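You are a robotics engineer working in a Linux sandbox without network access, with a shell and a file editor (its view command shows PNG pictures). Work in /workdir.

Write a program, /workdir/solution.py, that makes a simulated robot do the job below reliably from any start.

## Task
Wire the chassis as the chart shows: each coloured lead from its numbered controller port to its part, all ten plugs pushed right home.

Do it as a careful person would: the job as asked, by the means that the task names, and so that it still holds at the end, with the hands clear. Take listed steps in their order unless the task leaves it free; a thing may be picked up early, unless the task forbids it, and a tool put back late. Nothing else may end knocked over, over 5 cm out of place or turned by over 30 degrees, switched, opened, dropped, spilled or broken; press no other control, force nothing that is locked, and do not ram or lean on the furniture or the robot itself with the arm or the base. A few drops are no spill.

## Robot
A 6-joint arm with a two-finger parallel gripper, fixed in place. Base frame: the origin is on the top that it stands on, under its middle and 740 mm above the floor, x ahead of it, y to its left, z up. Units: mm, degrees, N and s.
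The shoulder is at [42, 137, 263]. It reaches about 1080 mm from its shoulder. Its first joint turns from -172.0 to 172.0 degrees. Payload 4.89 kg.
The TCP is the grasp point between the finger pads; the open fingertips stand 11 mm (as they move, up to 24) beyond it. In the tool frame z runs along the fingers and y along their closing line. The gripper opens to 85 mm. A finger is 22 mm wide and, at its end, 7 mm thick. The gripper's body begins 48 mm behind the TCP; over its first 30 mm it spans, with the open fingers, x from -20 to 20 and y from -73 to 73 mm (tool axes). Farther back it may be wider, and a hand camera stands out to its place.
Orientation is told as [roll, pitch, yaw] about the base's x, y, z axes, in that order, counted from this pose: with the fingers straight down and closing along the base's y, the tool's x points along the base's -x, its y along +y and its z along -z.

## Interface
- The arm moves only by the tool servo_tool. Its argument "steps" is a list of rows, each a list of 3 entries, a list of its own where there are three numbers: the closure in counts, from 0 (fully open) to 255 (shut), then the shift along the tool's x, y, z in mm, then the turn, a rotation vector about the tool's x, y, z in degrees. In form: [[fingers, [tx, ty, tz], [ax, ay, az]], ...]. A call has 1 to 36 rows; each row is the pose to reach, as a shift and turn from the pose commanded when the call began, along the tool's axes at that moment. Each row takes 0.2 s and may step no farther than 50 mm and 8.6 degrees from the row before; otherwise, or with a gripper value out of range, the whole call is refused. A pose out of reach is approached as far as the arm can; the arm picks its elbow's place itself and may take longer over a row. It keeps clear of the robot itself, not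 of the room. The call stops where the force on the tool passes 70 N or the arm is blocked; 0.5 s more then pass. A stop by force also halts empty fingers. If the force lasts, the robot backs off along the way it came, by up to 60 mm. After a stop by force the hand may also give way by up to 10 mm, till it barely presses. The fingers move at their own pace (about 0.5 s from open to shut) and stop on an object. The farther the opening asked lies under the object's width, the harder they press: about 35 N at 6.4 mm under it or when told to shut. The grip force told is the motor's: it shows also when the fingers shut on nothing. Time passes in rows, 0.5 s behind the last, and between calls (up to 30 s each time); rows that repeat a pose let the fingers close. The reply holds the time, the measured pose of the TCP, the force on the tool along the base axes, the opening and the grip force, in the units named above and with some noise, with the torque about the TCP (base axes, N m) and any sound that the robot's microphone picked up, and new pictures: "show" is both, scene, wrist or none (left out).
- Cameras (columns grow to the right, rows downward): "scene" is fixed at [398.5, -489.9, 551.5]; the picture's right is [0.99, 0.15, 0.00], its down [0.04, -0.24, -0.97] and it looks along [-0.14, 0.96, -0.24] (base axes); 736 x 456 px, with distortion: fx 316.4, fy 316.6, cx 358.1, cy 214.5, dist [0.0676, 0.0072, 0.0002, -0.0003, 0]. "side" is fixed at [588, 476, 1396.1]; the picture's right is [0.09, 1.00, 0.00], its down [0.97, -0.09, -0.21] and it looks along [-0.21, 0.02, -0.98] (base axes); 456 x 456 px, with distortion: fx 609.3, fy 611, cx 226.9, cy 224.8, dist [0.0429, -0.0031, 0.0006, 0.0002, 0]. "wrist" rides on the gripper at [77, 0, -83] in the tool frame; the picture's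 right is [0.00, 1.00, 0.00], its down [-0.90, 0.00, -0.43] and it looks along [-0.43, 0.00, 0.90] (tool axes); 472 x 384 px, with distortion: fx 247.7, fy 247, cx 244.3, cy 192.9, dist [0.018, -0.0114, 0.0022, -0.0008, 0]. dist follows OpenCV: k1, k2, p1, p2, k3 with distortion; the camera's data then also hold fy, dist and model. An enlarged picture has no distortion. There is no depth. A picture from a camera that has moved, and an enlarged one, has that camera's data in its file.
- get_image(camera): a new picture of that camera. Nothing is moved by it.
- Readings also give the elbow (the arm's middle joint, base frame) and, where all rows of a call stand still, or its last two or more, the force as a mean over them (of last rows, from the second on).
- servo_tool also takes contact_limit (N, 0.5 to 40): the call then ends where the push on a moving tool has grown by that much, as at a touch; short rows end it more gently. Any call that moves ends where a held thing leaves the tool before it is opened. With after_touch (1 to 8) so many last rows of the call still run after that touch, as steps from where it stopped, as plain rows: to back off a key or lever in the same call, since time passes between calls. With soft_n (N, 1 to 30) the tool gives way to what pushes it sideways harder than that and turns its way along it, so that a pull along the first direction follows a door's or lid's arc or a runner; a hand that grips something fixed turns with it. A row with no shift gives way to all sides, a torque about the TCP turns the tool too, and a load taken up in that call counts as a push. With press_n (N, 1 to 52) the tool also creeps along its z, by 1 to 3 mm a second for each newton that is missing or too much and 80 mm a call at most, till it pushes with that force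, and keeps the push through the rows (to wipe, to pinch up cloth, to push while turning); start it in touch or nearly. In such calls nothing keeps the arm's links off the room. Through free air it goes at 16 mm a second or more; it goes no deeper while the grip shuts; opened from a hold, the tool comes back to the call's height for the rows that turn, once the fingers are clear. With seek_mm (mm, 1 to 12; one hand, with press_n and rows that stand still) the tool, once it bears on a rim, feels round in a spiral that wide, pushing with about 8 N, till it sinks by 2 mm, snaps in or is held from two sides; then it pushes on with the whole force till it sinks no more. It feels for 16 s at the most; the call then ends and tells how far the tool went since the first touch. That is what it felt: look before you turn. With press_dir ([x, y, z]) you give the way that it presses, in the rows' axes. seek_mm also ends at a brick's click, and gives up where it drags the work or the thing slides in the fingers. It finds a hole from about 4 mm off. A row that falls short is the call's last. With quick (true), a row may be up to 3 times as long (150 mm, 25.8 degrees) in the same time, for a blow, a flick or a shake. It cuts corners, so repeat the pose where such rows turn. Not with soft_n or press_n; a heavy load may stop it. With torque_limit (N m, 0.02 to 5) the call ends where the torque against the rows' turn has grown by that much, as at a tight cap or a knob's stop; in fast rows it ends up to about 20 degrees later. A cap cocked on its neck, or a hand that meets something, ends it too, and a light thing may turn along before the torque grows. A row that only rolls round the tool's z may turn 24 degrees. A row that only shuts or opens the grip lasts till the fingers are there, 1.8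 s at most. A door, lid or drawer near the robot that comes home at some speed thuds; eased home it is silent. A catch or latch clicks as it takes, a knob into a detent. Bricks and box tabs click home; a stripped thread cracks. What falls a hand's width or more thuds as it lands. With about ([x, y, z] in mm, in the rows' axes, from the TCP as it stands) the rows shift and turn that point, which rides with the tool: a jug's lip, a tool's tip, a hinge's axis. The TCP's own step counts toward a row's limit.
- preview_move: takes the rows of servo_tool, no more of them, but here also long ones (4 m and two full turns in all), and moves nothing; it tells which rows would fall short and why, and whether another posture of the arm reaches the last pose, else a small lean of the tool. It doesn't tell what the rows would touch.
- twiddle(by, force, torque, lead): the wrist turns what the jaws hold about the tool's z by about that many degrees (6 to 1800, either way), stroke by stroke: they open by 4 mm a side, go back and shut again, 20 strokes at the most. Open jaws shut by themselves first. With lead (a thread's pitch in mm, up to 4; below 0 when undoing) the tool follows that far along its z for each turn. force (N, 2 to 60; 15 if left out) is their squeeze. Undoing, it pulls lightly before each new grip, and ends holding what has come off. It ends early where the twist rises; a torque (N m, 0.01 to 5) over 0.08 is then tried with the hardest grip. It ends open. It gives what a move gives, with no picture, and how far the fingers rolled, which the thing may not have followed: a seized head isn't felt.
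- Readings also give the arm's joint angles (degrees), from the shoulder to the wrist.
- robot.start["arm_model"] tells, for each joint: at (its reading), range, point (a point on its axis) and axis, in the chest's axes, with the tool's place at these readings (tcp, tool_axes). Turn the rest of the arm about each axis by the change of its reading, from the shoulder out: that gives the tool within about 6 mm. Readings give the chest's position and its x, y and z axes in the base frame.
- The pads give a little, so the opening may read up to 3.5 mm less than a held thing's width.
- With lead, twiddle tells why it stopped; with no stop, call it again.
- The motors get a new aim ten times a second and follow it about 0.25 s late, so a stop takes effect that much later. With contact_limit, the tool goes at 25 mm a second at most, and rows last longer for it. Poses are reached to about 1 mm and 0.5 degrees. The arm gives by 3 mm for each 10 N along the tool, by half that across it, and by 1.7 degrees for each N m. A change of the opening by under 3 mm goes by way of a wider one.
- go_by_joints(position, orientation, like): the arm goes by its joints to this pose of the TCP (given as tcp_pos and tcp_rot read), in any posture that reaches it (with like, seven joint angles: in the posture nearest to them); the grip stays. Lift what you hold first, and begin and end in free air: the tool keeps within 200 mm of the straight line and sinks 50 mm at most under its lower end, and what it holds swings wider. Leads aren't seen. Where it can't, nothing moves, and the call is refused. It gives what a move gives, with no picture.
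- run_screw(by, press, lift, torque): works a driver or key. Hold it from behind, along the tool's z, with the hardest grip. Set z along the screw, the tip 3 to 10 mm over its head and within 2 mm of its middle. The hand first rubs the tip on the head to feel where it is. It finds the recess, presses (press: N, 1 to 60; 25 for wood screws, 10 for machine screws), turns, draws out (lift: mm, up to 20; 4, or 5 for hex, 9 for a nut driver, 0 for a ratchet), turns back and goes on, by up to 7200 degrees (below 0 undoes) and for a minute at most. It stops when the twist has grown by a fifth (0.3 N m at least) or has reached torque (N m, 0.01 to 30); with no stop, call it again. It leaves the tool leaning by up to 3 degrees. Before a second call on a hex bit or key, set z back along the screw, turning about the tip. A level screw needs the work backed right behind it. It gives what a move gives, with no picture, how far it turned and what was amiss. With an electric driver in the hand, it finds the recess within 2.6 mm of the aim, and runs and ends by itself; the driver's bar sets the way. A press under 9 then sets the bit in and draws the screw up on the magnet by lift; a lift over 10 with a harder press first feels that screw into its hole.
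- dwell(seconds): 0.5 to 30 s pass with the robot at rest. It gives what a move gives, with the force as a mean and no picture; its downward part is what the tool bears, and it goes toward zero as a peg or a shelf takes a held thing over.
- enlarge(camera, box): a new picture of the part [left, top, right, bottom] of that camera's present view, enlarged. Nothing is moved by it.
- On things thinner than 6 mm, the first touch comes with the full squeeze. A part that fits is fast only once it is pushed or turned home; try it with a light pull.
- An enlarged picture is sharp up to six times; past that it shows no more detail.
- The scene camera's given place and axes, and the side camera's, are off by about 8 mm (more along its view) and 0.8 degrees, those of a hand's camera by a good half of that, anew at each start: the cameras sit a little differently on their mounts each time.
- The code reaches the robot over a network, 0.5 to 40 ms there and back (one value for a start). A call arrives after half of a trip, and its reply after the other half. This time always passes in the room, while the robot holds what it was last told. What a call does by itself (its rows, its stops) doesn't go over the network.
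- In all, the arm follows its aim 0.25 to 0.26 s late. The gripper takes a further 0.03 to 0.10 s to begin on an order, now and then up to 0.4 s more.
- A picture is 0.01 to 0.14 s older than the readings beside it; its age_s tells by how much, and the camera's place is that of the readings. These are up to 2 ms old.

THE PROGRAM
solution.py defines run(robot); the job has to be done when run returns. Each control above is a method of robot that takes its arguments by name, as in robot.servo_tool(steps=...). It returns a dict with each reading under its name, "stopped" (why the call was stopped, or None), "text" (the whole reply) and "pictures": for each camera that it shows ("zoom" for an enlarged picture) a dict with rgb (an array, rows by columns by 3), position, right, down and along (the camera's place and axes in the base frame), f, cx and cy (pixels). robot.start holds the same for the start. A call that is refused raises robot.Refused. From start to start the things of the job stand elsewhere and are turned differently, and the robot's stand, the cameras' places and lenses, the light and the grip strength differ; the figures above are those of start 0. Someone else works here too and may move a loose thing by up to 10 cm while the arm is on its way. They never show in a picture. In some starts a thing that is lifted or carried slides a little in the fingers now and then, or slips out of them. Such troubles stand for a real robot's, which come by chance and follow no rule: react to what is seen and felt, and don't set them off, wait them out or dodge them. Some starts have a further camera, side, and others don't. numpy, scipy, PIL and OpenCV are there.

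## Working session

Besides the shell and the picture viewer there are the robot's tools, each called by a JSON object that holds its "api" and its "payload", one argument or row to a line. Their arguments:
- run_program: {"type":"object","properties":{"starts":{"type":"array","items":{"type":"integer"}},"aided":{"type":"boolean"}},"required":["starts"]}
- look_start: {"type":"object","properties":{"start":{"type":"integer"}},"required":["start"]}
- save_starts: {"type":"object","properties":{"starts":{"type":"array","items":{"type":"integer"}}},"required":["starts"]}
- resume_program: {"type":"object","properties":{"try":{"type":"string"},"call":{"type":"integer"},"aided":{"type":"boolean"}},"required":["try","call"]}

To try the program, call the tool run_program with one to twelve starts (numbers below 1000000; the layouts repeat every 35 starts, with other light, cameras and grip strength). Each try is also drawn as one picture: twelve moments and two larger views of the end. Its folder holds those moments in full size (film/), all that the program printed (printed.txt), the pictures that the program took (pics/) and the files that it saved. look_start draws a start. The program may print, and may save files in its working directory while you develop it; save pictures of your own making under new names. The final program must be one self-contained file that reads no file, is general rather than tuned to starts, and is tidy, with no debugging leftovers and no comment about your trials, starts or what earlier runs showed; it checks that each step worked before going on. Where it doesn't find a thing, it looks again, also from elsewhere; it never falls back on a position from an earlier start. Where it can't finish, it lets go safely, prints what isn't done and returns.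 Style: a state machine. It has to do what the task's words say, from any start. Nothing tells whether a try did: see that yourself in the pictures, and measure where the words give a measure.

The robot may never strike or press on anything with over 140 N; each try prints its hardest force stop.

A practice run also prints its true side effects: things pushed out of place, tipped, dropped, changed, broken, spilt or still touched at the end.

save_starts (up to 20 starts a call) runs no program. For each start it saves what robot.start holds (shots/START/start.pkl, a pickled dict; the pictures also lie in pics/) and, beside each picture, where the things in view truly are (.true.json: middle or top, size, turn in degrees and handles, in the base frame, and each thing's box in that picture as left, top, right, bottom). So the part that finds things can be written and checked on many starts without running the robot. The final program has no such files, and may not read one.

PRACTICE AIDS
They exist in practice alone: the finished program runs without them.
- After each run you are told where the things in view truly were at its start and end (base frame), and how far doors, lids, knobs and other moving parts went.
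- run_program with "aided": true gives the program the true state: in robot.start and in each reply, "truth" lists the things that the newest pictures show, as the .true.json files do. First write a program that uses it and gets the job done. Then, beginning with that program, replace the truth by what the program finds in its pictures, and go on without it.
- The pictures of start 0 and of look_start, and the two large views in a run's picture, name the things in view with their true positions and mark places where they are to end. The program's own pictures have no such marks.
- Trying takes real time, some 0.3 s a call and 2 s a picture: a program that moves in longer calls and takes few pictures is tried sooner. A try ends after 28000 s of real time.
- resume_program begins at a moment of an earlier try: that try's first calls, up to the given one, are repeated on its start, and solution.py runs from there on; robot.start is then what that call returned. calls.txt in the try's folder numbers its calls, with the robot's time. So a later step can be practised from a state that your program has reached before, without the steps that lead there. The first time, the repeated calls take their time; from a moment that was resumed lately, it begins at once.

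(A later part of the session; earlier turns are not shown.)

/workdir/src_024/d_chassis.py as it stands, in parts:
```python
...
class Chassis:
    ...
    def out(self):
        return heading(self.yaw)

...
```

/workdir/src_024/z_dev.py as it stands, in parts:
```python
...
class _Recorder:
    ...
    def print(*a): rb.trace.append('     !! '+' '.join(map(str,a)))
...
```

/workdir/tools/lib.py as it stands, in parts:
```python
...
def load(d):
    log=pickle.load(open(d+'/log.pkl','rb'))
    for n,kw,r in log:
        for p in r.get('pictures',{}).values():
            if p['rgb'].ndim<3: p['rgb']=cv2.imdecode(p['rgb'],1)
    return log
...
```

View /workdir/runs/025_start106/film.png

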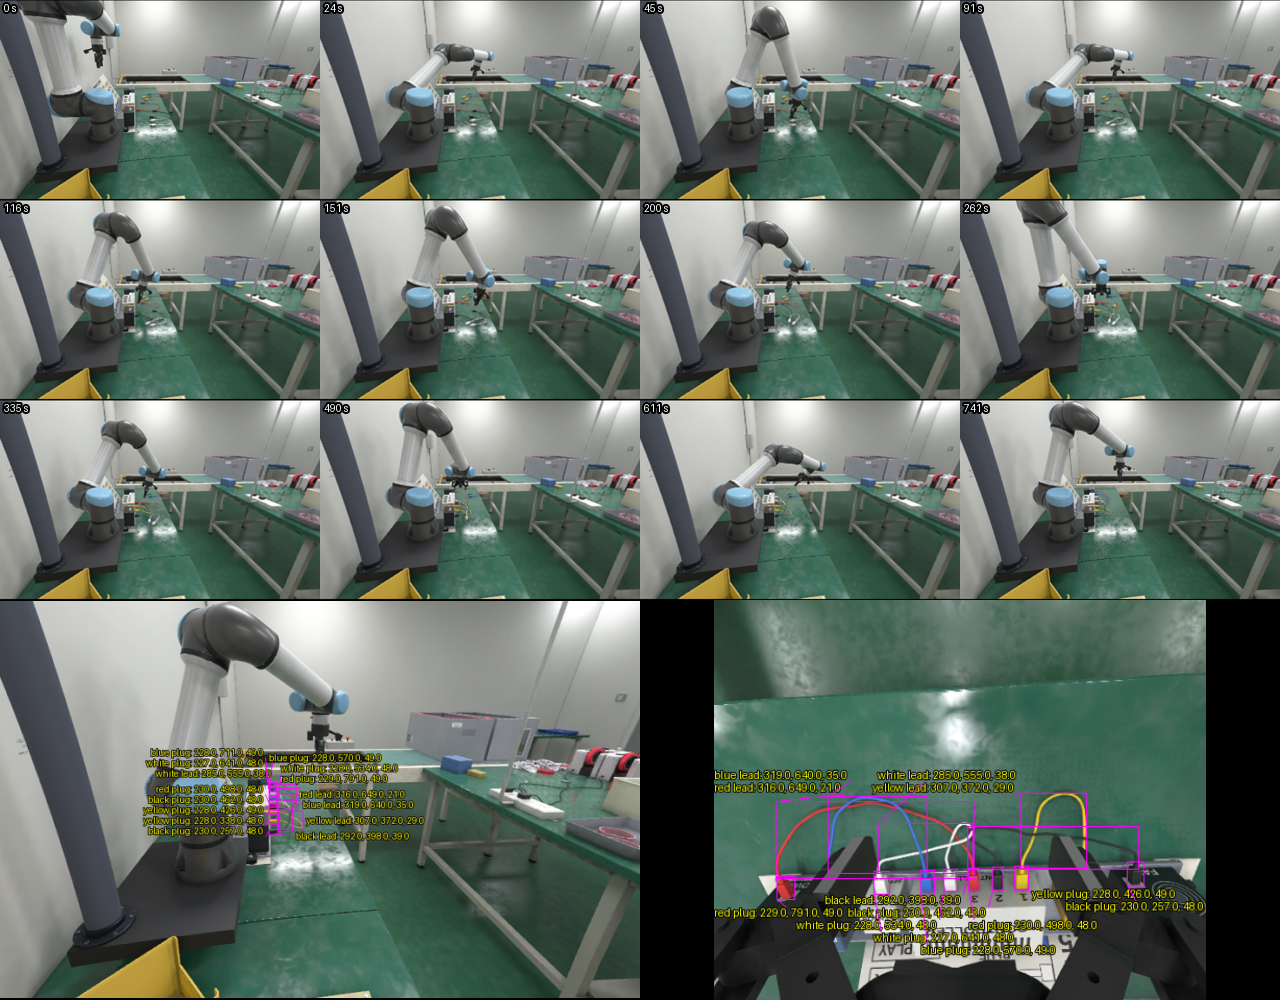

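{"api": "run_program", "payload": {
  "starts": [129,130,131,132,133,134,135,136,137,138,139,141],
  "aided": true
}}

```text
start 129: the program ran to its end; ended at 767 s after 393 calls; force stops 0; side effects: none; picture: runs/026_start129/film.png
truly, at the start (base frame, mm): yellow lead middle [380.0, 713.0, 3.0]; yellow plug middle [304.0, 661.0, 7.0], turned 102.0 degrees; yellow plug middle [290.0, 730.0, 7.0], turned 102.0 degrees; black lead middle [406.0, 333.0, 3.0]; black plug middle [300.0, 287.0, 7.0], turned 85.0 degrees; black plug middle [309.0, 396.0, 7.0], turned 85.0 degrees; red lead middle [427.0, 520.0, 3.0]; red plug middle [317.0, 435.0, 7.0], turned 92.0 degrees; red plug middle [310.0, 595.0, 7.0], turned 92.0 degrees; white lead middle [353.0, 175.0, 3.0]; white plug middle [267.0, 135.0, 7.0], turned 93.0 degrees; white plug middle [263.0, 205.0, 7.0], turned 93.0 degrees; blue lead middle [376.0, 840.0, 3.0]; blue plug middle [274.0, 819.0, 7.0], turned 79.0 degrees; blue plug middle [289.0, 898.0, 7.0], turned 79.0 degrees
truly, at the end (base frame, mm): yellow lead middle [310.0, 382.0, 34.0]; yellow plug middle [228.0, 338.0, 49.0], turned 90.0 degrees; yellow plug middle [228.0, 426.0, 49.0], turned 89.0 degrees; black lead middle [319.0, 359.0, 30.0]; black plug middle [229.0, 256.0, 48.0], turned 90.0 degrees; black plug middle [229.0, 462.0, 49.0], turned 89.0 degrees; red lead middle [318.0, 644.0, 25.0]; red plug middle [229.0, 498.0, 48.0], turned 91.0 degrees; red plug middle [230.0, 791.0, 48.0], turned 89.0 degrees; white lead middle [312.0, 588.0, 37.0]; white plug middle [227.0, 534.0, 48.0], turned 90.0 degrees; white plug middle [228.0, 641.0, 48.0], turned 90.0 degrees; blue lead middle [319.0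, 641.0, 37.0]; blue plug middle [228.0, 570.0, 49.0], turned 91.0 degrees; blue plug middle [227.0, 711.0, 49.0], turned 90.0 degrees
1 setbacks; ['     !! All ten plugs are home.'] 1240 s

start 130: the program ran to its end; ended at 746 s after 377 calls; force stops 0; side effects: none; picture: runs/026_start130/film.png
truly, at the start (base frame, mm): yellow lead middle [373.0, 732.0, 3.0]; yellow plug middle [316.0, 659.0, 7.0], turned 120.0 degrees; yellow plug middle [282.0, 720.0, 7.0], turned 120.0 degrees; black lead middle [399.0, 349.0, 3.0]; black plug middle [292.0, 296.0, 7.0], turned 94.0 degrees; black plug middle [300.0, 405.0, 7.0], turned 88.0 degrees; red lead middle [378.0, 489.0, 3.0]; red plug middle [246.0, 445.0, 7.0], turned 75.0 degrees; red plug middle [292.0, 598.0, 7.0], turned 73.0 degrees; white lead middle [438.0, 173.0, 3.0]; white plug middle [343.0, 178.0, 7.0], turned 66.0 degrees; white plug middle [372.0, 241.0, 7.0], turned 66.0 degrees; blue lead middle [452.0, 829.0, 3.0]; blue plug middle [356.0, 790.0, 7.0], turned 90.0 degrees; blue plug middle [356.0, 870.0, 7.0], turned 90.0 degrees; wiring chart middle [-49.0, 527.0, 133.0], turned 90.0 degrees
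truly, at the end (base frame, mm): yellow lead middle [310.0, 382.0, 34.0]; yellow plug middle [228.0, 338.0, 49.0], turned 90.0 degrees; yellow plug middle [227.0, 426.0, 48.0], turned 90.0 degrees; black lead middle [319.0, 359.0, 31.0]; black plug middle [230.0, 256.0, 49.0], turned 91.0 degrees; black plug middle [230.0, 462.0, 49.0], turned 90.0 degrees; red lead middle [318.0, 644.0, 27.0]; red plug middle [230.0, 498.0, 49.0], turned 91.0 degrees; red plug middle [230.0, 791.0, 49.0], turned 89.0 degrees; white lead middle [311.0, 586.0, 33.0]; white plug middle [228.0, 534.0, 49.0], turned 89.0 degrees; white plug middle [228.0, 641.0, 48.0], turned 89.0 degrees; blue lead middle [319.0, 640.0, 35.0]; blue plug middle [228.0, 570.0, 49.0], turned 90.0 degrees; blue plug middle [228.0, 711.0, 49.0], turned 90.0 degrees
1 setbacks; ['     !! All ten plugs are home.'] 1232 s

start 131: the program ran to its end; ended at 678 s after 342 calls; force stops 0; side effects: none; picture: runs/026_start131/film.png
truly, at the start (base frame, mm): yellow lead middle [369.0, 606.0, 3.0]; yellow plug middle [287.0, 563.0, 7.0], turned 96.0 degrees; yellow plug middle [281.0, 633.0, 7.0], turned 96.0 degrees; black lead middle [349.0, 333.0, 3.0]; black plug middle [245.0, 281.0, 7.0], turned 88.0 degrees; black plug middle [248.0, 391.0, 7.0], turned 89.0 degrees; red lead middle [430.0, 454.0, 4.0]; red plug middle [323.0, 366.0, 7.0], turned 95.0 degrees; red plug middle [311.0, 525.0, 7.0], turned 94.0 degrees; white lead middle [436.0, 243.0, 3.0]; white plug middle [342.0, 234.0, 7.0], turned 73.0 degrees; white plug middle [362.0, 301.0, 7.0], turned 73.0 degrees; blue lead middle [353.0, 723.0, 3.0]; blue plug middle [251.0, 706.0, 7.0], turned 77.0 degrees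; blue plug middle [269.0, 784.0, 7.0], turned 77.0 degrees; wiring chart middle [-41.0, 467.0, 133.0], turned 83.0 degrees
truly, at the end (base frame, mm): yellow lead middle [310.0, 382.0, 34.0]; yellow plug middle [228.0, 338.0, 48.0], turned 90.0 degrees; yellow plug middle [228.0, 426.0, 49.0], turned 90.0 degrees; black lead middle [319.0, 358.0, 31.0]; black plug middle [230.0, 256.0, 49.0], turned 90.0 degrees; black plug middle [230.0, 461.0, 48.0], turned 89.0 degrees; red lead middle [319.0, 644.0, 30.0]; red plug middle [230.0, 498.0, 48.0], turned 90.0 degrees; red plug middle [229.0, 791.0, 49.0], turned 90.0 degrees; white lead middle [311.0, 587.0, 35.0]; white plug middle [228.0, 534.0, 49.0], turned 90.0 degrees; white plug middle [228.0, 641.0, 49.0], turned 90.0 degrees; blue lead middle [316.0, 641.0, 27.0]; blue plug middle [228.0, 570.0, 48.0], turned 91.0 degrees; blue plug middle [227.0, 711.0, 48.0], turned 90.0 degrees
0 setbacks; ['     !! All ten plugs are home.'] 1180 s

start 132: the program ran to its end; ended at 703 s after 358 calls; force stops 0; side effects: none; picture: runs/026_start132/film.png
truly, at the start (base frame, mm): yellow lead middle [395.0, 665.0, 3.0]; yellow plug middle [309.0, 634.0, 7.0], turned 88.0 degrees; yellow plug middle [312.0, 704.0, 7.0], turned 88.0 degrees; black lead middle [396.0, 362.0, 3.0]; black plug middle [316.0, 278.0, 7.0], turned 108.0 degrees; black plug middle [282.0, 383.0, 7.0], turned 107.0 degrees; red lead middle [417.0, 498.0, 3.0]; red plug middle [292.0, 434.0, 7.0], turned 85.0 degrees; red plug middle [316.0, 592.0, 7.0], turned 81.0 degrees; white lead middle [366.0, 112.0, 3.0]; white plug middle [273.0, 133.0, 7.0], turned 56.0 degrees; white plug middle [313.0, 191.0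, 7.0], turned 56.0 degrees; blue lead middle [369.0, 769.0, 3.0]; blue plug middle [266.0, 780.0, 7.0], turned 61.0 degrees; blue plug middle [304.0, 850.0, 7.0], turned 61.0 degrees
truly, at the end (base frame, mm): yellow lead middle [309.0, 383.0, 34.0]; yellow plug middle [227.0, 338.0, 49.0], turned 90.0 degrees; yellow plug middle [226.0, 426.0, 48.0], turned 90.0 degrees; black lead middle [318.0, 359.0, 30.0]; black plug middle [228.0, 256.0, 48.0], turned 90.0 degrees; black plug middle [228.0, 462.0, 49.0], turned 90.0 degrees; red lead middle [315.0, 642.0, 23.0]; red plug middle [228.0, 498.0, 49.0], turned 90.0 degrees; red plug middle [228.0, 791.0, 49.0], turned 90.0 degrees; white lead middle [311.0, 587.0, 36.0]; white plug middle [226.0, 534.0, 48.0], turned 90.0 degrees; white plug middle [226.0, 641.0, 48.0], turned 89.0 degrees; blue lead middle [317.0, 641.0, 33.0]; blue plug middle [226.0, 570.0, 48.0], turned 90.0 degrees; blue plug middle [226.0, 711.0, 49.0], turned 90.0 degrees
0 setbacks; ['     !! All ten plugs are home.'] 1183 s

start 133: the program ran to its end; ended at 802 s after 410 calls; force stops 0; side effects: none; picture: runs/026_start133/film.png
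truly, at the start (base frame, mm): yellow lead middle [417.0, 626.0, 3.0]; yellow plug middle [328.0, 648.0, 7.0], turned 54.0 degrees; yellow plug middle [369.0, 705.0, 7.0], turned 54.0 degrees; black lead middle [359.0, 280.0, 4.0]; black plug middle [257.0, 223.0, 7.0], turned 92.0 degrees; black plug middle [258.0, 329.0, 8.0], turned 95.0 degrees; red lead middle [392.0, 410.0, 5.0]; red plug middle [261.0, 376.0, 7.0], turned 70.0 degrees; red plug middle [312.0, 524.0, 7.0], turned 70.0 degrees; white lead middle [409.0, 185.0, 4.0]; white plug middle [316.0, 169.0, 7.0], turned 78.0 degrees; white plug middle [331.0, 237.0, 7.0], turned 77.0 degrees; blue lead middle [369.0, 759.0, 3.0]; blue plug middle [260.0, 742.0, 7.0], turned 68.0 degrees; blue plug middle [290.0, 816.0, 7.0], turned 68.0 degrees; wiring chart middle [-43.0, 581.0, 133.0], turned 86.0 degrees
truly, at the end (base frame, mm): yellow lead middle [310.0, 382.0, 34.0]; yellow plug middle [227.0, 338.0, 48.0], turned 90.0 degrees; yellow plug middle [228.0, 426.0, 49.0], turned 89.0 degrees; black lead middle [305.0, 385.0, 31.0]; black plug middle [230.0, 257.0, 48.0], turned 92.0 degrees; black plug middle [230.0, 462.0, 49.0], turned 92.0 degrees; red lead middle [303.0, 619.0, 41.0]; red plug middle [230.0, 497.0, 48.0], turned 89.0 degrees; red plug middle [229.0, 790.0, 48.0], turned 89.0 degrees; white lead middle [310.0, 587.0, 31.0]; white plug middle [228.0, 534.0, 49.0], turned 89.0 degrees; white plug middle [227.0, 641.0, 48.0], turned 90.0 degrees; blue lead middle [317.0, 650.0, 32.0]; blue plug middle [228.0, 570.0, 48.0], turned 90.0 degrees; blue plug middle [228.0, 711.0, 49.0], turned 89.0 degrees
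1 setbacks; ['     !! All ten plugs are home.'] 1356 s

start 134: the program ran to its end; ended at 749 s after 391 calls; force stops 0; side effects: none; picture: runs/026_start134/film.png
truly, at the start (base frame, mm): yellow lead middle [363.0, 654.0, 3.0]; yellow plug middle [271.0, 650.0, 7.0], turned 70.0 degrees; yellow plug middle [295.0, 716.0, 7.0], turned 70.0 degrees; black lead middle [383.0, 416.0, 3.0]; black plug middle [282.0, 359.0, 7.0], turned 91.0 degrees; black plug middle [280.0, 469.0, 7.0], turned 91.0 degrees; red lead middle [432.0, 534.0, 4.0]; red plug middle [342.0, 429.0, 7.0], turned 104.0 degrees; red plug middle [302.0, 584.0, 7.0], turned 104.0 degrees; white lead middle [393.0, 129.0, 3.0]; white plug middle [300.0, 142.0, 7.0], turned 61.0 degrees; white plug middle [334.0, 203.0, 7.0], turned 61.0 degrees; blue lead middle [501.0, 801.0, 2.0]; blue plug middle [414.0, 744.0, 7.0], turned 101.0 degrees; blue plug middle [399.0, 823.0, 7.0], turned 101.0 degrees; wiring chart middle [-33.0, 478.0, 133.0], turned 88.0 degrees
truly, at the end (base frame, mm): yellow lead middle [310.0, 382.0, 34.0]; yellow plug middle [228.0, 338.0, 49.0], turned 90.0 degrees; yellow plug middle [228.0, 426.0, 49.0], turned 90.0 degrees; black lead middle [319.0, 359.0, 31.0]; black plug middle [229.0, 256.0, 49.0], turned 90.0 degrees; black plug middle [229.0, 462.0, 48.0], turned 90.0 degrees; red lead middle [318.0, 644.0, 28.0]; red plug middle [230.0, 498.0, 49.0], turned 91.0 degrees; red plug middle [230.0, 790.0, 49.0], turned 89.0 degrees; white lead middle [313.0, 587.0, 37.0]; white plug middle [228.0, 534.0, 49.0], turned 90.0 degrees; white plug middle [228.0, 641.0, 48.0], turned 89.0 degrees; blue lead middle [319.0, 640.0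, 37.0]; blue plug middle [227.0, 570.0, 48.0], turned 91.0 degrees; blue plug middle [227.0, 711.0, 49.0], turned 90.0 degrees
1 setbacks; ['     !! All ten plugs are home.'] 1233 s

start 135: the program ran to its end; ended at 684 s after 352 calls; force stops 0; side effects: none; picture: runs/026_start135/film.png
truly, at the start (base frame, mm): yellow lead middle [380.0, 674.0, 3.0]; yellow plug middle [296.0, 638.0, 7.0], turned 91.0 degrees; yellow plug middle [295.0, 708.0, 7.0], turned 91.0 degrees; black lead middle [387.0, 356.0, 4.0]; black plug middle [291.0, 291.0, 7.0], turned 96.0 degrees; black plug middle [280.0, 400.0, 7.0], turned 96.0 degrees; red lead middle [392.0, 365.0, 3.0]; red plug middle [254.0, 346.0, 7.0], turned 63.0 degrees; red plug middle [328.0, 489.0, 7.0], turned 63.0 degrees; white lead middle [369.0, 133.0, 3.0]; white plug middle [275.0, 123.0, 7.0], turned 74.0 degrees; white plug middle [294.0, 190.0, 7.0], turned 74.0 degrees; blue lead middle [352.0, 892.0, 3.0]; blue plug middle [269.0, 829.0, 7.0], turned 105.0 degrees; blue plug middle [249.0, 906.0, 7.0], turned 105.0 degrees
truly, at the end (base frame, mm): yellow lead middle [309.0, 383.0, 33.0]; yellow plug middle [227.0, 338.0, 49.0], turned 91.0 degrees; yellow plug middle [227.0, 426.0, 49.0], turned 90.0 degrees; black lead middle [308.0, 383.0, 36.0]; black plug middle [229.0, 256.0, 48.0], turned 91.0 degrees; black plug middle [229.0, 463.0, 48.0], turned 92.0 degrees; red lead middle [298.0, 618.0, 31.0]; red plug middle [228.0, 498.0, 49.0], turned 89.0 degrees; red plug middle [229.0, 790.0, 49.0], turned 87.0 degrees; white lead middle [311.0, 588.0, 37.0]; white plug middle [227.0, 534.0, 49.0], turned 90.0 degrees; white plug middle [226.0, 641.0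, 48.0], turned 90.0 degrees; blue lead middle [318.0, 640.0, 38.0]; blue plug middle [226.0, 570.0, 49.0], turned 90.0 degrees; blue plug middle [226.0, 711.0, 49.0], turned 89.0 degrees
0 setbacks; ['     !! All ten plugs are home.'] 1188 s

start 136: the program ran to its end; ended at 747 s after 370 calls; force stops 0; side effects: none; picture: runs/026_start136/film.png
truly, at the start (base frame, mm): yellow lead middle [388.0, 687.0, 3.0]; yellow plug middle [301.0, 655.0, 7.0], turned 88.0 degrees; yellow plug middle [304.0, 725.0, 7.0], turned 88.0 degrees; black lead middle [439.0, 432.0, 5.0]; black plug middle [345.0, 372.0, 7.0], turned 94.0 degrees; black plug middle [329.0, 471.0, 7.0], turned 96.0 degrees; red lead middle [380.0, 427.0, 3.0]; red plug middle [269.0, 343.0, 7.0], turned 94.0 degrees; red plug middle [263.0, 502.0, 7.0], turned 91.0 degrees; white lead middle [420.0, 172.0, 3.0]; white plug middle [326.0, 181.0, 7.0], turned 63.0 degrees; white plug middle [359.0, 244.0, 7.0], turned 63.0 degrees; blue lead middle [472.0, 769.0, 3.0]; blue plug middle [368.0, 767.0, 7.0], turned 68.0 degrees; blue plug middle [397.0, 842.0, 7.0], turned 68.0 degrees
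truly, at the end (base frame, mm): yellow lead middle [310.0, 383.0, 34.0]; yellow plug middle [228.0, 338.0, 49.0], turned 91.0 degrees; yellow plug middle [227.0, 426.0, 48.0], turned 90.0 degrees; black lead middle [319.0, 359.0, 30.0]; black plug middle [230.0, 256.0, 49.0], turned 90.0 degrees; black plug middle [229.0, 462.0, 48.0], turned 90.0 degrees; red lead middle [318.0, 644.0, 27.0]; red plug middle [229.0, 498.0, 48.0], turned 90.0 degrees; red plug middle [230.0, 791.0, 49.0], turned 90.0 degrees; white lead middle [311.0, 588.0, 33.0]; white plug middle [228.0, 534.0, 49.0], turned 90.0 degrees; white plug middle [227.0, 641.0, 49.0], turned 90.0 degrees; blue lead middle [319.0, 640.0, 35.0]; blue plug middle [228.0, 570.0, 49.0], turned 90.0 degrees; blue plug middle [228.0, 711.0, 49.0], turned 90.0 degrees
0 setbacks; ['     !! All ten plugs are home.'] 1215 s

start 137: the program ran to its end; ended at 695 s after 350 calls; force stops 0; side effects: none; picture: runs/026_start137/film.png
truly, at the start (base frame, mm): yellow lead middle [435.0, 682.0, 3.0]; yellow plug middle [352.0, 643.0, 7.0], turned 93.0 degrees; yellow plug middle [348.0, 713.0, 7.0], turned 93.0 degrees; black lead middle [464.0, 400.0, 3.0]; black plug middle [355.0, 360.0, 7.0], turned 82.0 degrees; black plug middle [371.0, 469.0, 7.0], turned 82.0 degrees; red lead middle [375.0, 526.0, 3.0]; red plug middle [307.0, 456.0, 7.0], turned 113.0 degrees; red plug middle [246.0, 604.0, 7.0], turned 113.0 degrees; white lead middle [445.0, 237.0, 3.0]; white plug middle [366.0, 185.0, 7.0], turned 102.0 degrees; white plug middle [352.0, 254.0, 7.0], turned 102.0 degrees; blue lead middle [428.0, 776.0, 3.0]; blue plug middle [324.0, 781.0, 7.0], turned 65.0 degrees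; blue plug middle [358.0, 853.0, 7.0], turned 65.0 degrees; wiring chart middle [-28.0, 553.0, 133.0], turned 87.0 degrees
truly, at the end (base frame, mm): yellow lead middle [310.0, 383.0, 34.0]; yellow plug middle [228.0, 338.0, 49.0], turned 91.0 degrees; yellow plug middle [228.0, 426.0, 49.0], turned 90.0 degrees; black lead middle [320.0, 359.0, 33.0]; black plug middle [229.0, 256.0, 48.0], turned 90.0 degrees; black plug middle [230.0, 462.0, 49.0], turned 90.0 degrees; red lead middle [304.0, 627.0, 22.0]; red plug middle [230.0, 498.0, 48.0], turned 90.0 degrees; red plug middle [229.0, 790.0, 48.0], turned 89.0 degrees; white lead middle [312.0, 587.0, 36.0]; white plug middle [228.0, 534.0, 49.0], turned 90.0 degrees; white plug middle [228.0, 641.0, 49.0], turned 90.0 degrees; blue lead middle [318.0, 640.0, 32.0]; blue plug middle [228.0, 570.0, 48.0], turned 90.0 degrees; blue plug middle [228.0, 711.0, 49.0], turned 90.0 degrees
0 setbacks; ['     !! All ten plugs are home.'] 1144 s

start 138: the program ran to its end; ended at 762 s after 391 calls; force stops 0; side effects: none; picture: runs/026_start138/film.png
truly, at the start (base frame, mm): yellow lead middle [375.0, 657.0, 3.0]; yellow plug middle [285.0, 635.0, 7.0], turned 81.0 degrees; yellow plug middle [296.0, 704.0, 7.0], turned 81.0 degrees; black lead middle [443.0, 323.0, 3.0]; black plug middle [339.0, 273.0, 7.0], turned 87.0 degrees; black plug middle [344.0, 383.0, 7.0], turned 87.0 degrees; red lead middle [397.0, 493.0, 3.0]; red plug middle [277.0, 424.0, 7.0], turned 85.0 degrees; red plug middle [292.0, 584.0, 7.0], turned 85.0 degrees; white lead middle [419.0, 195.0, 3.0]; white plug middle [331.0, 162.0, 7.0], turned 88.0 degrees; white plug middle [332.0, 232.0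, 7.0], turned 89.0 degrees; blue lead middle [451.0, 783.0, 3.0]; blue plug middle [351.0, 753.0, 7.0], turned 84.0 degrees; blue plug middle [359.0, 832.0, 7.0], turned 84.0 degrees; wiring chart middle [-51.0, 574.0, 133.0], turned 87.0 degrees
truly, at the end (base frame, mm): yellow lead middle [310.0, 383.0, 34.0]; yellow plug middle [228.0, 338.0, 48.0], turned 90.0 degrees; yellow plug middle [228.0, 426.0, 49.0], turned 90.0 degrees; black lead middle [319.0, 359.0, 31.0]; black plug middle [229.0, 256.0, 48.0], turned 91.0 degrees; black plug middle [230.0, 462.0, 49.0], turned 90.0 degrees; red lead middle [318.0, 644.0, 27.0]; red plug middle [230.0, 498.0, 49.0], turned 90.0 degrees; red plug middle [229.0, 791.0, 49.0], turned 89.0 degrees; white lead middle [311.0, 586.0, 31.0]; white plug middle [228.0, 534.0, 49.0], turned 89.0 degrees; white plug middle [228.0, 641.0, 48.0], turned 89.0 degrees; blue lead middle [319.0, 641.0, 35.0]; blue plug middle [228.0, 570.0, 49.0], turned 90.0 degrees; blue plug middle [227.0, 711.0, 49.0], turned 90.0 degrees
1 setbacks; ['     !! All ten plugs are home.'] 1213 s

start 139: the program ran to its end; ended at 675 s after 330 calls; force stops 0; side effects: none; picture: runs/026_start139/film.png
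truly, at the start (base frame, mm): yellow lead middle [356.0, 699.0, 3.0]; yellow plug middle [285.0, 640.0, 7.0], turned 108.0 degrees; yellow plug middle [264.0, 707.0, 7.0], turned 108.0 degrees; black lead middle [443.0, 366.0, 3.0]; black plug middle [352.0, 295.0, 7.0], turned 100.0 degrees; black plug middle [334.0, 403.0, 7.0], turned 100.0 degrees; red lead middle [415.0, 514.0, 3.0]; red plug middle [298.0, 438.0, 7.0], turned 88.0 degrees; red plug middle [304.0, 598.0, 7.0], turned 88.0 degrees; white lead middle [431.0, 161.0, 3.0]; white plug middle [337.0, 170.0, 7.0], turned 62.0 degrees; white plug middle [369.0, 232.0, 7.0], turned 62.0 degrees; blue lead middle [465.0, 817.0, 3.0]; blue plug middle [374.0, 766.0, 7.0], turned 97.0 degrees; blue plug middle [365.0, 846.0, 7.0], turned 97.0 degrees
truly, at the end (base frame, mm): yellow lead middle [310.0, 382.0, 34.0]; yellow plug middle [228.0, 338.0, 49.0], turned 90.0 degrees; yellow plug middle [228.0, 426.0, 49.0], turned 90.0 degrees; black lead middle [319.0, 358.0, 30.0]; black plug middle [230.0, 256.0, 49.0], turned 90.0 degrees; black plug middle [230.0, 462.0, 49.0], turned 89.0 degrees; red lead middle [318.0, 645.0, 27.0]; red plug middle [230.0, 498.0, 49.0], turned 90.0 degrees; red plug middle [229.0, 791.0, 49.0], turned 90.0 degrees; white lead middle [311.0, 587.0, 32.0]; white plug middle [228.0, 534.0, 49.0], turned 90.0 degrees; white plug middle [227.0, 641.0, 48.0], turned 90.0 degrees; blue lead middle [319.0, 640.0, 35.0]; blue plug middle [228.0, 570.0, 48.0], turned 90.0 degrees; blue plug middle [228.0, 711.0, 49.0], turned 90.0 degrees
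0 setbacks; ['     !! All ten plugs are home.'] 1129 s

start 141: the program ran to its end; ended at 688 s after 350 calls; force stops 0; side effects: none; picture: runs/026_start141/film.png
truly, at the start (base frame, mm): yellow lead middle [409.0, 715.0, 3.0]; yellow plug middle [339.0, 664.0, 7.0], turned 111.0 degrees; yellow plug middle [314.0, 730.0, 7.0], turned 111.0 degrees; black lead middle [458.0, 310.0, 5.0]; black plug middle [346.0, 300.0, 7.0], turned 65.0 degrees; black plug middle [385.0, 402.0, 7.0], turned 68.0 degrees; red lead middle [378.0, 482.0, 3.0]; red plug middle [242.0, 433.0, 7.0], turned 72.0 degrees; red plug middle [293.0, 585.0, 7.0], turned 72.0 degrees; white lead middle [435.0, 219.0, 4.0]; white plug middle [345.0, 182.0, 7.0], turned 90.0 degrees; white plug middle [351.0, 245.0, 8.0], turned 99.0 degrees; blue lead middle [477.0, 795.0, 3.0]; blue plug middle [383.0, 751.0, 7.0], turned 93.0 degrees; blue plug middle [379.0, 831.0, 7.0], turned 93.0 degrees; wiring chart middle [-15.0, 499.0, 133.0], turned 91.0 degrees
truly, at the end (base frame, mm): yellow lead middle [309.0, 372.0, 34.0]; yellow plug middle [228.0, 338.0, 48.0], turned 90.0 degrees; yellow plug middle [228.0, 426.0, 49.0], turned 90.0 degrees; black lead middle [319.0, 359.0, 28.0]; black plug middle [230.0, 256.0, 48.0], turned 91.0 degrees; black plug middle [229.0, 462.0, 48.0], turned 89.0 degrees; red lead middle [316.0, 647.0, 23.0]; red plug middle [230.0, 498.0, 48.0], turned 90.0 degrees; red plug middle [229.0, 790.0, 49.0], turned 88.0 degrees; white lead middle [308.0, 588.0, 29.0]; white plug middle [228.0, 534.0, 49.0], turned 90.0 degrees; white plug middle [228.0, 641.0, 49.0], turned 89.0 degrees; blue lead middle [319.0, 640.0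, 35.0]; blue plug middle [228.0, 570.0, 49.0], turned 90.0 degrees; blue plug middle [228.0, 711.0, 49.0], turned 89.0 degrees
0 setbacks; ['     !! All ten plugs are home.'] 1193 s
```

```bash
cd /workdir; grep -l LEANT runs/026_*/trace.txt; tools/t 026_start129 026_start130 026_start133 026_start134 026_start136 026_start138 | cut -c1-260; cat > tools/ends.py <<'E'
# worst deviation of the true end poses from the sockets, per run (from the run's own report if stored)
import sys,glob,os
for d in sorted(glob.glob('/workdir/runs/'+sys.argv[1])): print(d, os.listdir(d)); break
E
python tools/ends.py '026*'; head -5 runs/026_start129/calls.txt; cat runs/026_start129/printed.txt
```

```text
026_start129: FAN 3 2 SWITCH 1 POWER SENSOR 4 5 DISPLAY 
  t680 ->check check !! it is not right home reseat take w=13.9 IN(no snap)
  t745 ->check check finish !! All ten plugs are home.
026_start130: FAN 3 2 SWITCH 1 POWER SENSOR 4 5 DISPLAY 
  t660 ->check check !! it is not right home reseat take w=13.8 IN(no snap)
  t719 ->check check finish !! All ten plugs are home.
026_start133: FAN 3 
  t170 #93 2 black [233 355 10] y49 p-12 r88| ('by cable',) free=0 esc=75 !! the fingers shut to 2.3 mm take w=19.8
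  t212 #120 2 black [232 357 9] y50 p-11 r0| ('by cable',) free=0 esc=75 take w=2.4
  SENSOR 4 2 SWITCH 1 5 DISPLAY POWER 
  t774 ->check check finish !! All ten plugs are home.
026_start134: FAN 3 2 SWITCH 1 POWER SENSOR 4 5 DISPLAY 
  t665 ->check check !! it is not right home reseat take w=14.7 IN(no snap)
  t721 ->check check finish !! All ten plugs are home.
026_start136: 2 3 FAN SWITCH 
  t294 #148 1 yellow [419 534 15] y-96 p-23 r-49| take w=21.1 tip_over
  1 POWER SENSOR 4 5 DISPLAY 
  t720 ->check check finish !! All ten plugs are home.
026_start138: FAN 3 2 SWITCH 1 POWER SENSOR 4 5 DISPLAY 
  t675 ->check check !! it is not right home reseat take w=13.9 IN(no snap)
  t734 ->check check finish !! All ten plugs are home.
/workdir/runs/026_start129 ['film', 'calls.txt', 'solution.py', 'trace.txt', 'printed.txt', 'pics', 'log.pkl', 'film.png']
1 3.8 s servo_tool
2 7.1 s servo_tool
3 7.2 s get_image
4 9.8 s servo_tool
5 9.9 s get_image
1 setbacks; ['     !! All ten plugs are home.'] 1240 s
```

```bash
cd /workdir; for r in 129 130 134 138; do echo $r; grep -E "^     g|!!|check->" runs/026_start$r/trace.txt | tr -d '\n' | sed 's/  */ /g' | fold -w 220; echo; done; python - <<'E'
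import glob,re,collections,numpy as np
D=collections.defaultdict(list); G=collections.defaultdict(list)
for f in glob.glob('/workdir/runs/02[456]*/trace.txt'):
    g=collections.defaultdict(list)
    for l in open(f):
        m=re.match(r'\s+g(\w+)=([-\d.]+)',l)
        if m: g[m[1]].append(float(m[2]))
    for k,v in g.items():
        if len(v)>=2: D[k].append(v[1]-v[0]); G[k].append(v[-1])
for k in D: print(k.ljust(8),'creep',np.round(np.percentile(D[k],[0,10,50,90,100]),1),'final gap',np.round(np.percentile(G[k],[0,10,50,90,100]),1))
E
```

```text
129
 gFAN=-1.0 g3=0.8 g2=0.4 gSWITCH=1.0 g1=1.2 gPOWER=1.4 gSENSOR=0.4 g4=0.2 g5=0.8 gDISPLAY=0.8 gFAN=-0.2 gSWITCH=0.6 g1=1.0 g2=0.4 g3=1.0 g4=0.6 g5=0.8 gSENSOR=0.2 gDISPLAY=0.6 gPOWER=1.4 334 t=704 check->reseat cpu=4 !! 
black plug for FAN: it is not right home gFAN=-1.0 gFAN=-0.8 gSWITCH=1.0 g1=1.0 g2=0.2 g3=1.2 g4=0.4 g5=1.0 gSENSOR=0.6 gDISPLAY=0.6 gPOWER=1.2 372 t=764 check->finish cpu=4 !! All ten plugs are home.
130
 gFAN=0.4 g3=0.2 g2=-0.4 gSWITCH=0.0 g1=-0.2 gPOWER=0.2 gSENSOR=-0.2 g4=0.0 g5=-0.4 gDISPLAY=-0.2 gFAN=0.2 gSWITCH=0.0 g1=0.0 g2=-0.2 g3=1.0 g4=0.0 g5=0.0 gSENSOR=0.0 gDISPLAY=-0.2 gPOWER=0.2 320 t=684 check->reseat cpu=
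4 !! red plug for 3: it is not right home g3=0.6 gFAN=0.0 gSWITCH=0.0 g1=-0.2 g2=0.0 g3=0.6 g4=0.2 g5=-0.2 gSENSOR=0.0 gDISPLAY=-0.2 gPOWER=0.0 355 t=743 check->finish cpu=4 !! All ten plugs are home.
134
 gFAN=-0.8 g3=-0.2 g2=-0.6 gSWITCH=0.0 g1=0.4 gPOWER=0.8 gSENSOR=0.6 g4=0.2 g5=0.0 gDISPLAY=0.0 gFAN=-0.8 gSWITCH=0.2 g1=0.2 g2=-0.4 g3=0.6 g4=0.2 g5=0.2 gSENSOR=0.2 gDISPLAY=0.4 gPOWER=0.6 332 t=689 check->reseat cpu=4 
!! red plug for 3: it is not right home g3=0.4 gFAN=-0.8 gSWITCH=-0.2 g1=0.4 g2=-0.2 g3=0.4 g4=0.2 g5=0.0 gSENSOR=0.4 gDISPLAY=0.0 gPOWER=0.6 369 t=745 check->finish cpu=4 !! All ten plugs are home.
138
 gFAN=0.4 g3=0.2 g2=-0.6 gSWITCH=0.0 g1=0.2 gPOWER=0.0 gSENSOR=0.0 g4=0.0 g5=0.4 gDISPLAY=0.0 gFAN=0.4 gSWITCH=0.0 g1=0.2 g2=0.4 g3=0.4 g4=0.2 g5=-0.2 gSENSOR=-0.2 gDISPLAY=-0.2 gPOWER=-0.4 334 t=700 check->reseat cpu=4 
!! black plug for 2: it is not right home g2=0.0 gFAN=0.2 gSWITCH=0.4 g1=0.0 g2=0.0 g3=0.6 g4=0.2 g5=0.0 gSENSOR=0.0 gDISPLAY=-0.2 gPOWER=0.0 369 t=758 check->finish cpu=4 !! All ten plugs are home.
FAN      creep [-0.6 -0.3  0.   0.4  0.8] final gap [-1.4 -1.1 -0.2  0.2  1.4]
2        creep [-0.4 -0.2  0.   0.5  1. ] final gap [-1.  -0.6  0.   0.5  0.8]
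3        creep [-0.2  0.   0.2  0.6  0.8] final gap [0.  0.2 0.6 1.1 1.6]
SWITCH   creep [-0.4 -0.4  0.   0.4  0.6] final gap [-0.4 -0.2  0.2  0.6  1. ]
1        creep [-1.8 -0.2  0.   0.2  0.6] final gap [-0.4 -0.1  0.4  0.8  1.2]
POWER    creep [-0.6 -0.4  0.   0.3  0.4] final gap [-0.8  0.   0.6  1.2  1.8]
SENSOR   creep [-5.  -0.2  0.   0.3  0.6] final gap [-0.6 -0.4  0.1  0.6  1.2]
4        creep [-2.8 -0.3  0.   0.4  0.6] final gap [-0.4 -0.2  0.2  0.8  1. ]
5        creep [-0.6 -0.2  0.   0.2  0.4] final gap [-0.6 -0.2  0.2  0.7  1. ]
DISPLAY  creep [-1.6 -0.2  0.   0.2  0.4] final gap [-0.4 -0.3  0.4  1.   1.4]
```

```bash
cd /workdir; cat > tools/moved.py <<'E'
import sys,glob,pickle,re,numpy as np
for d in sorted(glob.glob('/workdir/runs/'+sys.argv[1])):
    L=pickle.load(open(d+'/log.pkl','rb'))
    first=next(int(l.split()[0]) for l in open(d+'/trace.txt') if 'take->' in l)
    seen={}; out=[]
    for i,(n,kw,r) in enumerate(L[:first+1]):
        for t in r.get('truth',[]):
            if t['name'].endswith('lead') or 'chart' in t['name']:
                c=np.array(t['centre'])
                if t['name'] in seen and np.linalg.norm(seen[t['name']]-c)>8: out.append((i,t['name'],seen[t['name']],c))
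                seen[t['name']]=c
    if out: print(d[14:],out)
E
python tools/moved.py '02[3456]*'
```

```text
(no output)
```

```bash
cd /workdir; cat > tools/moved.py <<'E'
import sys,glob,pickle,re,numpy as np
for d in sorted(glob.glob('/workdir/runs/'+sys.argv[1])):
    L=pickle.load(open(d+'/log.pkl','rb'))
    seen={}; out=[]
    for i,(n,kw,r) in enumerate(L):
        if 'tcp_pos' in r and r['tcp_pos'][2]<70 or r.get('grip_width',85)<30: seen={}
        for t in r.get('truth',[]):
            if t['name'].endswith('lead') or 'chart' in t['name']:
                c=np.array(t['centre'])
                if t['name'] in seen and np.linalg.norm(seen[t['name']]-c)>12: out.append((i,t['name'],seen[t['name']].tolist(),c.tolist()))
                seen[t['name']]=c
    if out: print(d[14:],out)
E
python tools/moved.py '02[3456]*'; python tools/moved.py '01[5-7]*'
```

```text
023_start50 [(760, 'yellow lead', [307.0, 517.0, 53.0], [314.0, 509.0, 21.0]), (760, 'red lead', [270.0, 643.0, 58.0], [280.0, 640.0, 35.0]), (760, 'white lead', [311.0, 596.0, 63.0], [312.0, 592.0, 38.0]), (783, 'yellow lead', [302.0, 519.0, 51.0], [320.0, 507.0, 20.0]), (783, 'red lead', [267.0, 642.0, 58.0], [289.0, 639.0, 34.0]), (783, 'white lead', [313.0, 594.0, 58.0], [313.0, 592.0, 46.0]), (809, 'white lead', [312.0, 587.0, 73.0], [362.0, 607.0, 25.0])]
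026_start133 [(136, 'black lead', [339.0, 363.0, 49.0], [333.0, 338.0, 19.0]), (136, 'red lead', [372.0, 471.0, 44.0], [357.0, 446.0, 17.0]), (136, 'white lead', [384.0, 271.0, 18.0], [383.0, 267.0, 5.0])]
017_start46 [(206, 'black lead', [316.0, 376.0, 59.0], [318.0, 363.0, 28.0]), (460, 'yellow lead', [339.0, 358.0, 65.0], [358.0, 336.0, 21.0]), (460, 'black lead', [318.0, 378.0, 63.0], [361.0, 341.0, 18.0])]
017_start47 [(154, 'red lead', [325.0, 657.0, 64.0], [349.0, 661.0, 22.0])]
017_start50 [(200, 'yellow lead', [339.0, 313.0, 68.0], [333.0, 345.0, 55.0])]
017_start53 [(621, 'red lead', [318.0, 635.0, 59.0], [318.0, 642.0, 24.0]), (621, 'white lead', [309.0, 582.0, 66.0], [313.0, 587.0, 42.0]), (621, 'blue lead', [318.0, 640.0, 59.0], [318.0, 640.0, 34.0])]
```

```bash
cd /workdir; sed -n 8,40p runs/026_start133/trace.txt | cut -c1-250; ls runs/026_start133/pics | head -80 | tr '\n' ' '
```

```text
  40 t=81 insert->confirm cpu=0 [40 5: F  [245.5 255.5  69.2]] [41 3: it sank and bears again, or is held from two si snap [235.1 255.9  70.5]] [42 7: F  [235.  255.9  70.7]] [43 2: F  [235.1 255.9  70.6]]
     gFAN=-0.2
  46 t=90 confirm->survey cpu=0
  49 t=104 survey->inspect cpu=3 3 red [260.9 375.8   7. ] y-17 p0 r0
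  56 t=110 inspect->take cpu=5 3 red [260.7 376.    6.9] y-20 p1 r0 true [261.0, 376.0, 7.0] -20 90 | flip=0 roll=0 (15, 1.8, 0, 0) open=21 free=1 esc=0
  62 t=124 take->draw_out cpu=0 w=14.0
  69 t=124 draw_out->carry cpu=0
  69 t=136 carry->insert cpu=0
  73 t=148 insert->confirm cpu=0 [73 5: F  [245.3 497.9  69.6]] [74 3: it sank and bears again, or is held from two si snap [235.1 497.8  71.6]] [75 7: F  [235.1 497.8  71.8]] [76 3: F  [235.1 497.8  71.7]]
     g3=0.0
  79 t=151 confirm->survey cpu=0
  81 t=170 survey->inspect cpu=5 2 black [232.1 356.7   7. ] y51 p0 r0
  93 t=177 inspect->take cpu=4 2 black [233.  355.7  10.1] y49 p-12 r88 true [234.0, 356.0, 10.0] 51 76 | flip=0 roll=0 ('by cable',) open=14 free=0 esc=75
     !! black plug for 2: the fingers shut to 2.3 mm
  99 t=194 take->survey cpu=0 w=19.8
 108 t=212 survey->inspect cpu=4 2 black [232.2 357.7   7. ] y52 p0 r0
 120 t=218 inspect->take cpu=5 2 black [232.5 357.2   9.3] y50 p-11 r0 true [234.0, 357.0, 10.0] 53 77 | flip=0 roll=0 ('by cable',) open=14 free=0 esc=75
 126 t=232 take->draw_out cpu=0 w=2.4
 133 t=241 draw_out->survey cpu=0
 136 t=249 survey->inspect cpu=3 SENSOR white [290.4 328.9   7. ] y-16 p0 r0
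 142 t=255 inspect->take cpu=8 SENSOR white [291.1 328.3   7.1] y-16 p0 r-0 true [289.0, 329.0, 7.0] -17 90 | flip=0 roll=0 (15, 1.8, 0, 0) open=24 free=1 esc=0
 148 t=272 take->draw_out cpu=0 w=16.8
 155 t=272 draw_out->carry cpu=0
 155 t=306 carry->insert cpu=0
 160 t=318 insert->confirm cpu=0 [160 6: F  [247.4 641.5  68.2]] [161 3: it sank and bears again, or is held from two si snap [235.1 641.1  69.8]] [162 7: F  [235.  641.   69.9]] [163 3: F  [235.2 641.   69.7]]
     gSENSOR=-0.6
 166 t=322 confirm->survey cpu=1
 168 t=331 survey->inspect cpu=3 4 white [382.7 462.5   7. ] y77 p0 r0
 174 t=339 inspect->take cpu=8 4 white [382.9 462.1   6.8] y78 p-0 r-0 true [383.0, 461.0, 7.0] 78 90 | flip=1 roll=0 (15, 1.8, 0, 0) open=24 free=1 esc=0
 180 t=357 take->draw_out cpu=0 w=16.9
 187 t=357 draw_out->carry cpu=0
 187 t=369 carry->insert cpu=0
 191 t=381 insert->confirm cpu=0 [191 7: F  [243.9 533.8  69.2]] [192 3: it sank and bears again, or is held from two si snap [233.8 534.   70.6]] [193 7: F  [233.6 533.9  70.8]] [194 4: F  [233.9 533.9  70.5]]
000_scene.json 000_scene.png 000_side.json 000_side.png 000_wrist.json 000_wrist.png 004_wrist.json 004_wrist.png 006_wrist.json 006_wrist.png 008_wrist.json 008_wrist.png 011_wrist.json 011_wrist.png 013_wrist.json 013_wrist.png 015_wrist.json 015_wrist.png 019_zoom.json 019_zoom.png 022_wrist.json 022_wrist.png 024_wrist.json 024_wrist.png 027_wrist.json 027_wrist.png 031_zoom.json 031_zoom.png 034_zoom.json 034_zoom.png 036_zoom.json 036_zoom.png 061_zoom.json 061_zoom.png 065_wrist.json 065_wrist.png 067_wrist.json 067_wrist.png 070_wrist.json 070_wrist.png 072_zoom.json 072_zoom.png 074_zoom.json 074_zoom.png 077_zoom.json 077_zoom.png 101_zoom.json 101_zoom.png 103_wrist.json 103_wrist.png 105_wrist.json 105_wrist.png 108_wrist.json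 108_wrist.png 110_wrist.json 110_wrist.png 112_wrist.json 112_wrist.png 115_wrist.json 115_wrist.png 117_zoom.json 117_zoom.png 119_zoom.json 119_zoom.png 121_zoom.json 121_zoom.png 134_wrist.json 134_wrist.png 136_wrist.json 136_wrist.png 138_wrist.json 138_wrist.png 141_wrist.json 141_wrist.png 143_wrist.json 143_wrist.png 145_wrist.json 145_wrist.png 147_zoom.json 147_zoom.png 
```

```bash
cd /workdir; python - <<'E'
import pickle,cv2,numpy as np
L=pickle.load(open('runs/026_start133/log.pkl','rb'))
ims=[]
for i,(n,kw,r) in enumerate(L):
    if 100<=i<=142 and r.get('pictures'):
        p=list(r['pictures'].values())[0]; im=cv2.imdecode(p['rgb'],1)[...,::-1].copy(); im=cv2.resize(im,(472,384)); cv2.putText(im,str(i),(5,25),0,.8,(255,0,255),2); ims.append(im)
    if 126<=i<=141: print(i,n,r.get('tcp_pos'),r.get('force'),r.get('grip_width'),r.get('stopped'))
print(len(ims))
ims=ims[-9:]
cv2.imwrite('view/m.png',np.vstack([np.hstack(ims[k:k+3]) for k in (0,3,6)]))
E
```

```text
126 servo_tool [282.6, 410.2, 97.2] [0.3, 0.0, -0.2] 13.5 None
127 servo_tool [285.2, 408.2, 98.0] [-0.3, 0.0, 0.6] 13.5 None
128 servo_tool [286.1, 409.3, 97.8] [0.4, 0.6, 1.0] 13.5 None
129 servo_tool [284.7, 408.5, 98.5] [-0.2, -0.4, -0.2] 13.5 None
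130 servo_tool [286.3, 409.0, 41.0] [-0.4, -0.2, 1.0] 13.5 None
131 servo_tool [285.6, 408.5, 37.9] [-0.3, 0.3, 0.0] 13.5 None
132 servo_tool [285.6, 408.5, 37.9] [0.5, 1.1, -1.3] 2.4 None
133 servo_tool [353.2, 440.0, 41.3] [-0.3, 0.7, -0.7] 2.4 None
134 servo_tool [353.2, 440.0, 41.2] [-0.3, 0.2, 0.0] 19.1 None
135 servo_tool [353.2, 440.5, 105.2] [-2.3, 0.3, -0.2] 19.7 None
136 servo_tool [415.2, 278.0, 200.5] [-0.1, -0.5, -0.2] 85.1 None
137 get_image None None None None
138 servo_tool [415.8, 517.9, 200.1] [0.8, 0.3, -0.8] 85.1 None
139 get_image None None None None
140 servo_tool [413.7, 759.0, 198.4] [0.1, 0.2, -0.4] 85.1 None
141 get_image None None None None
12
```

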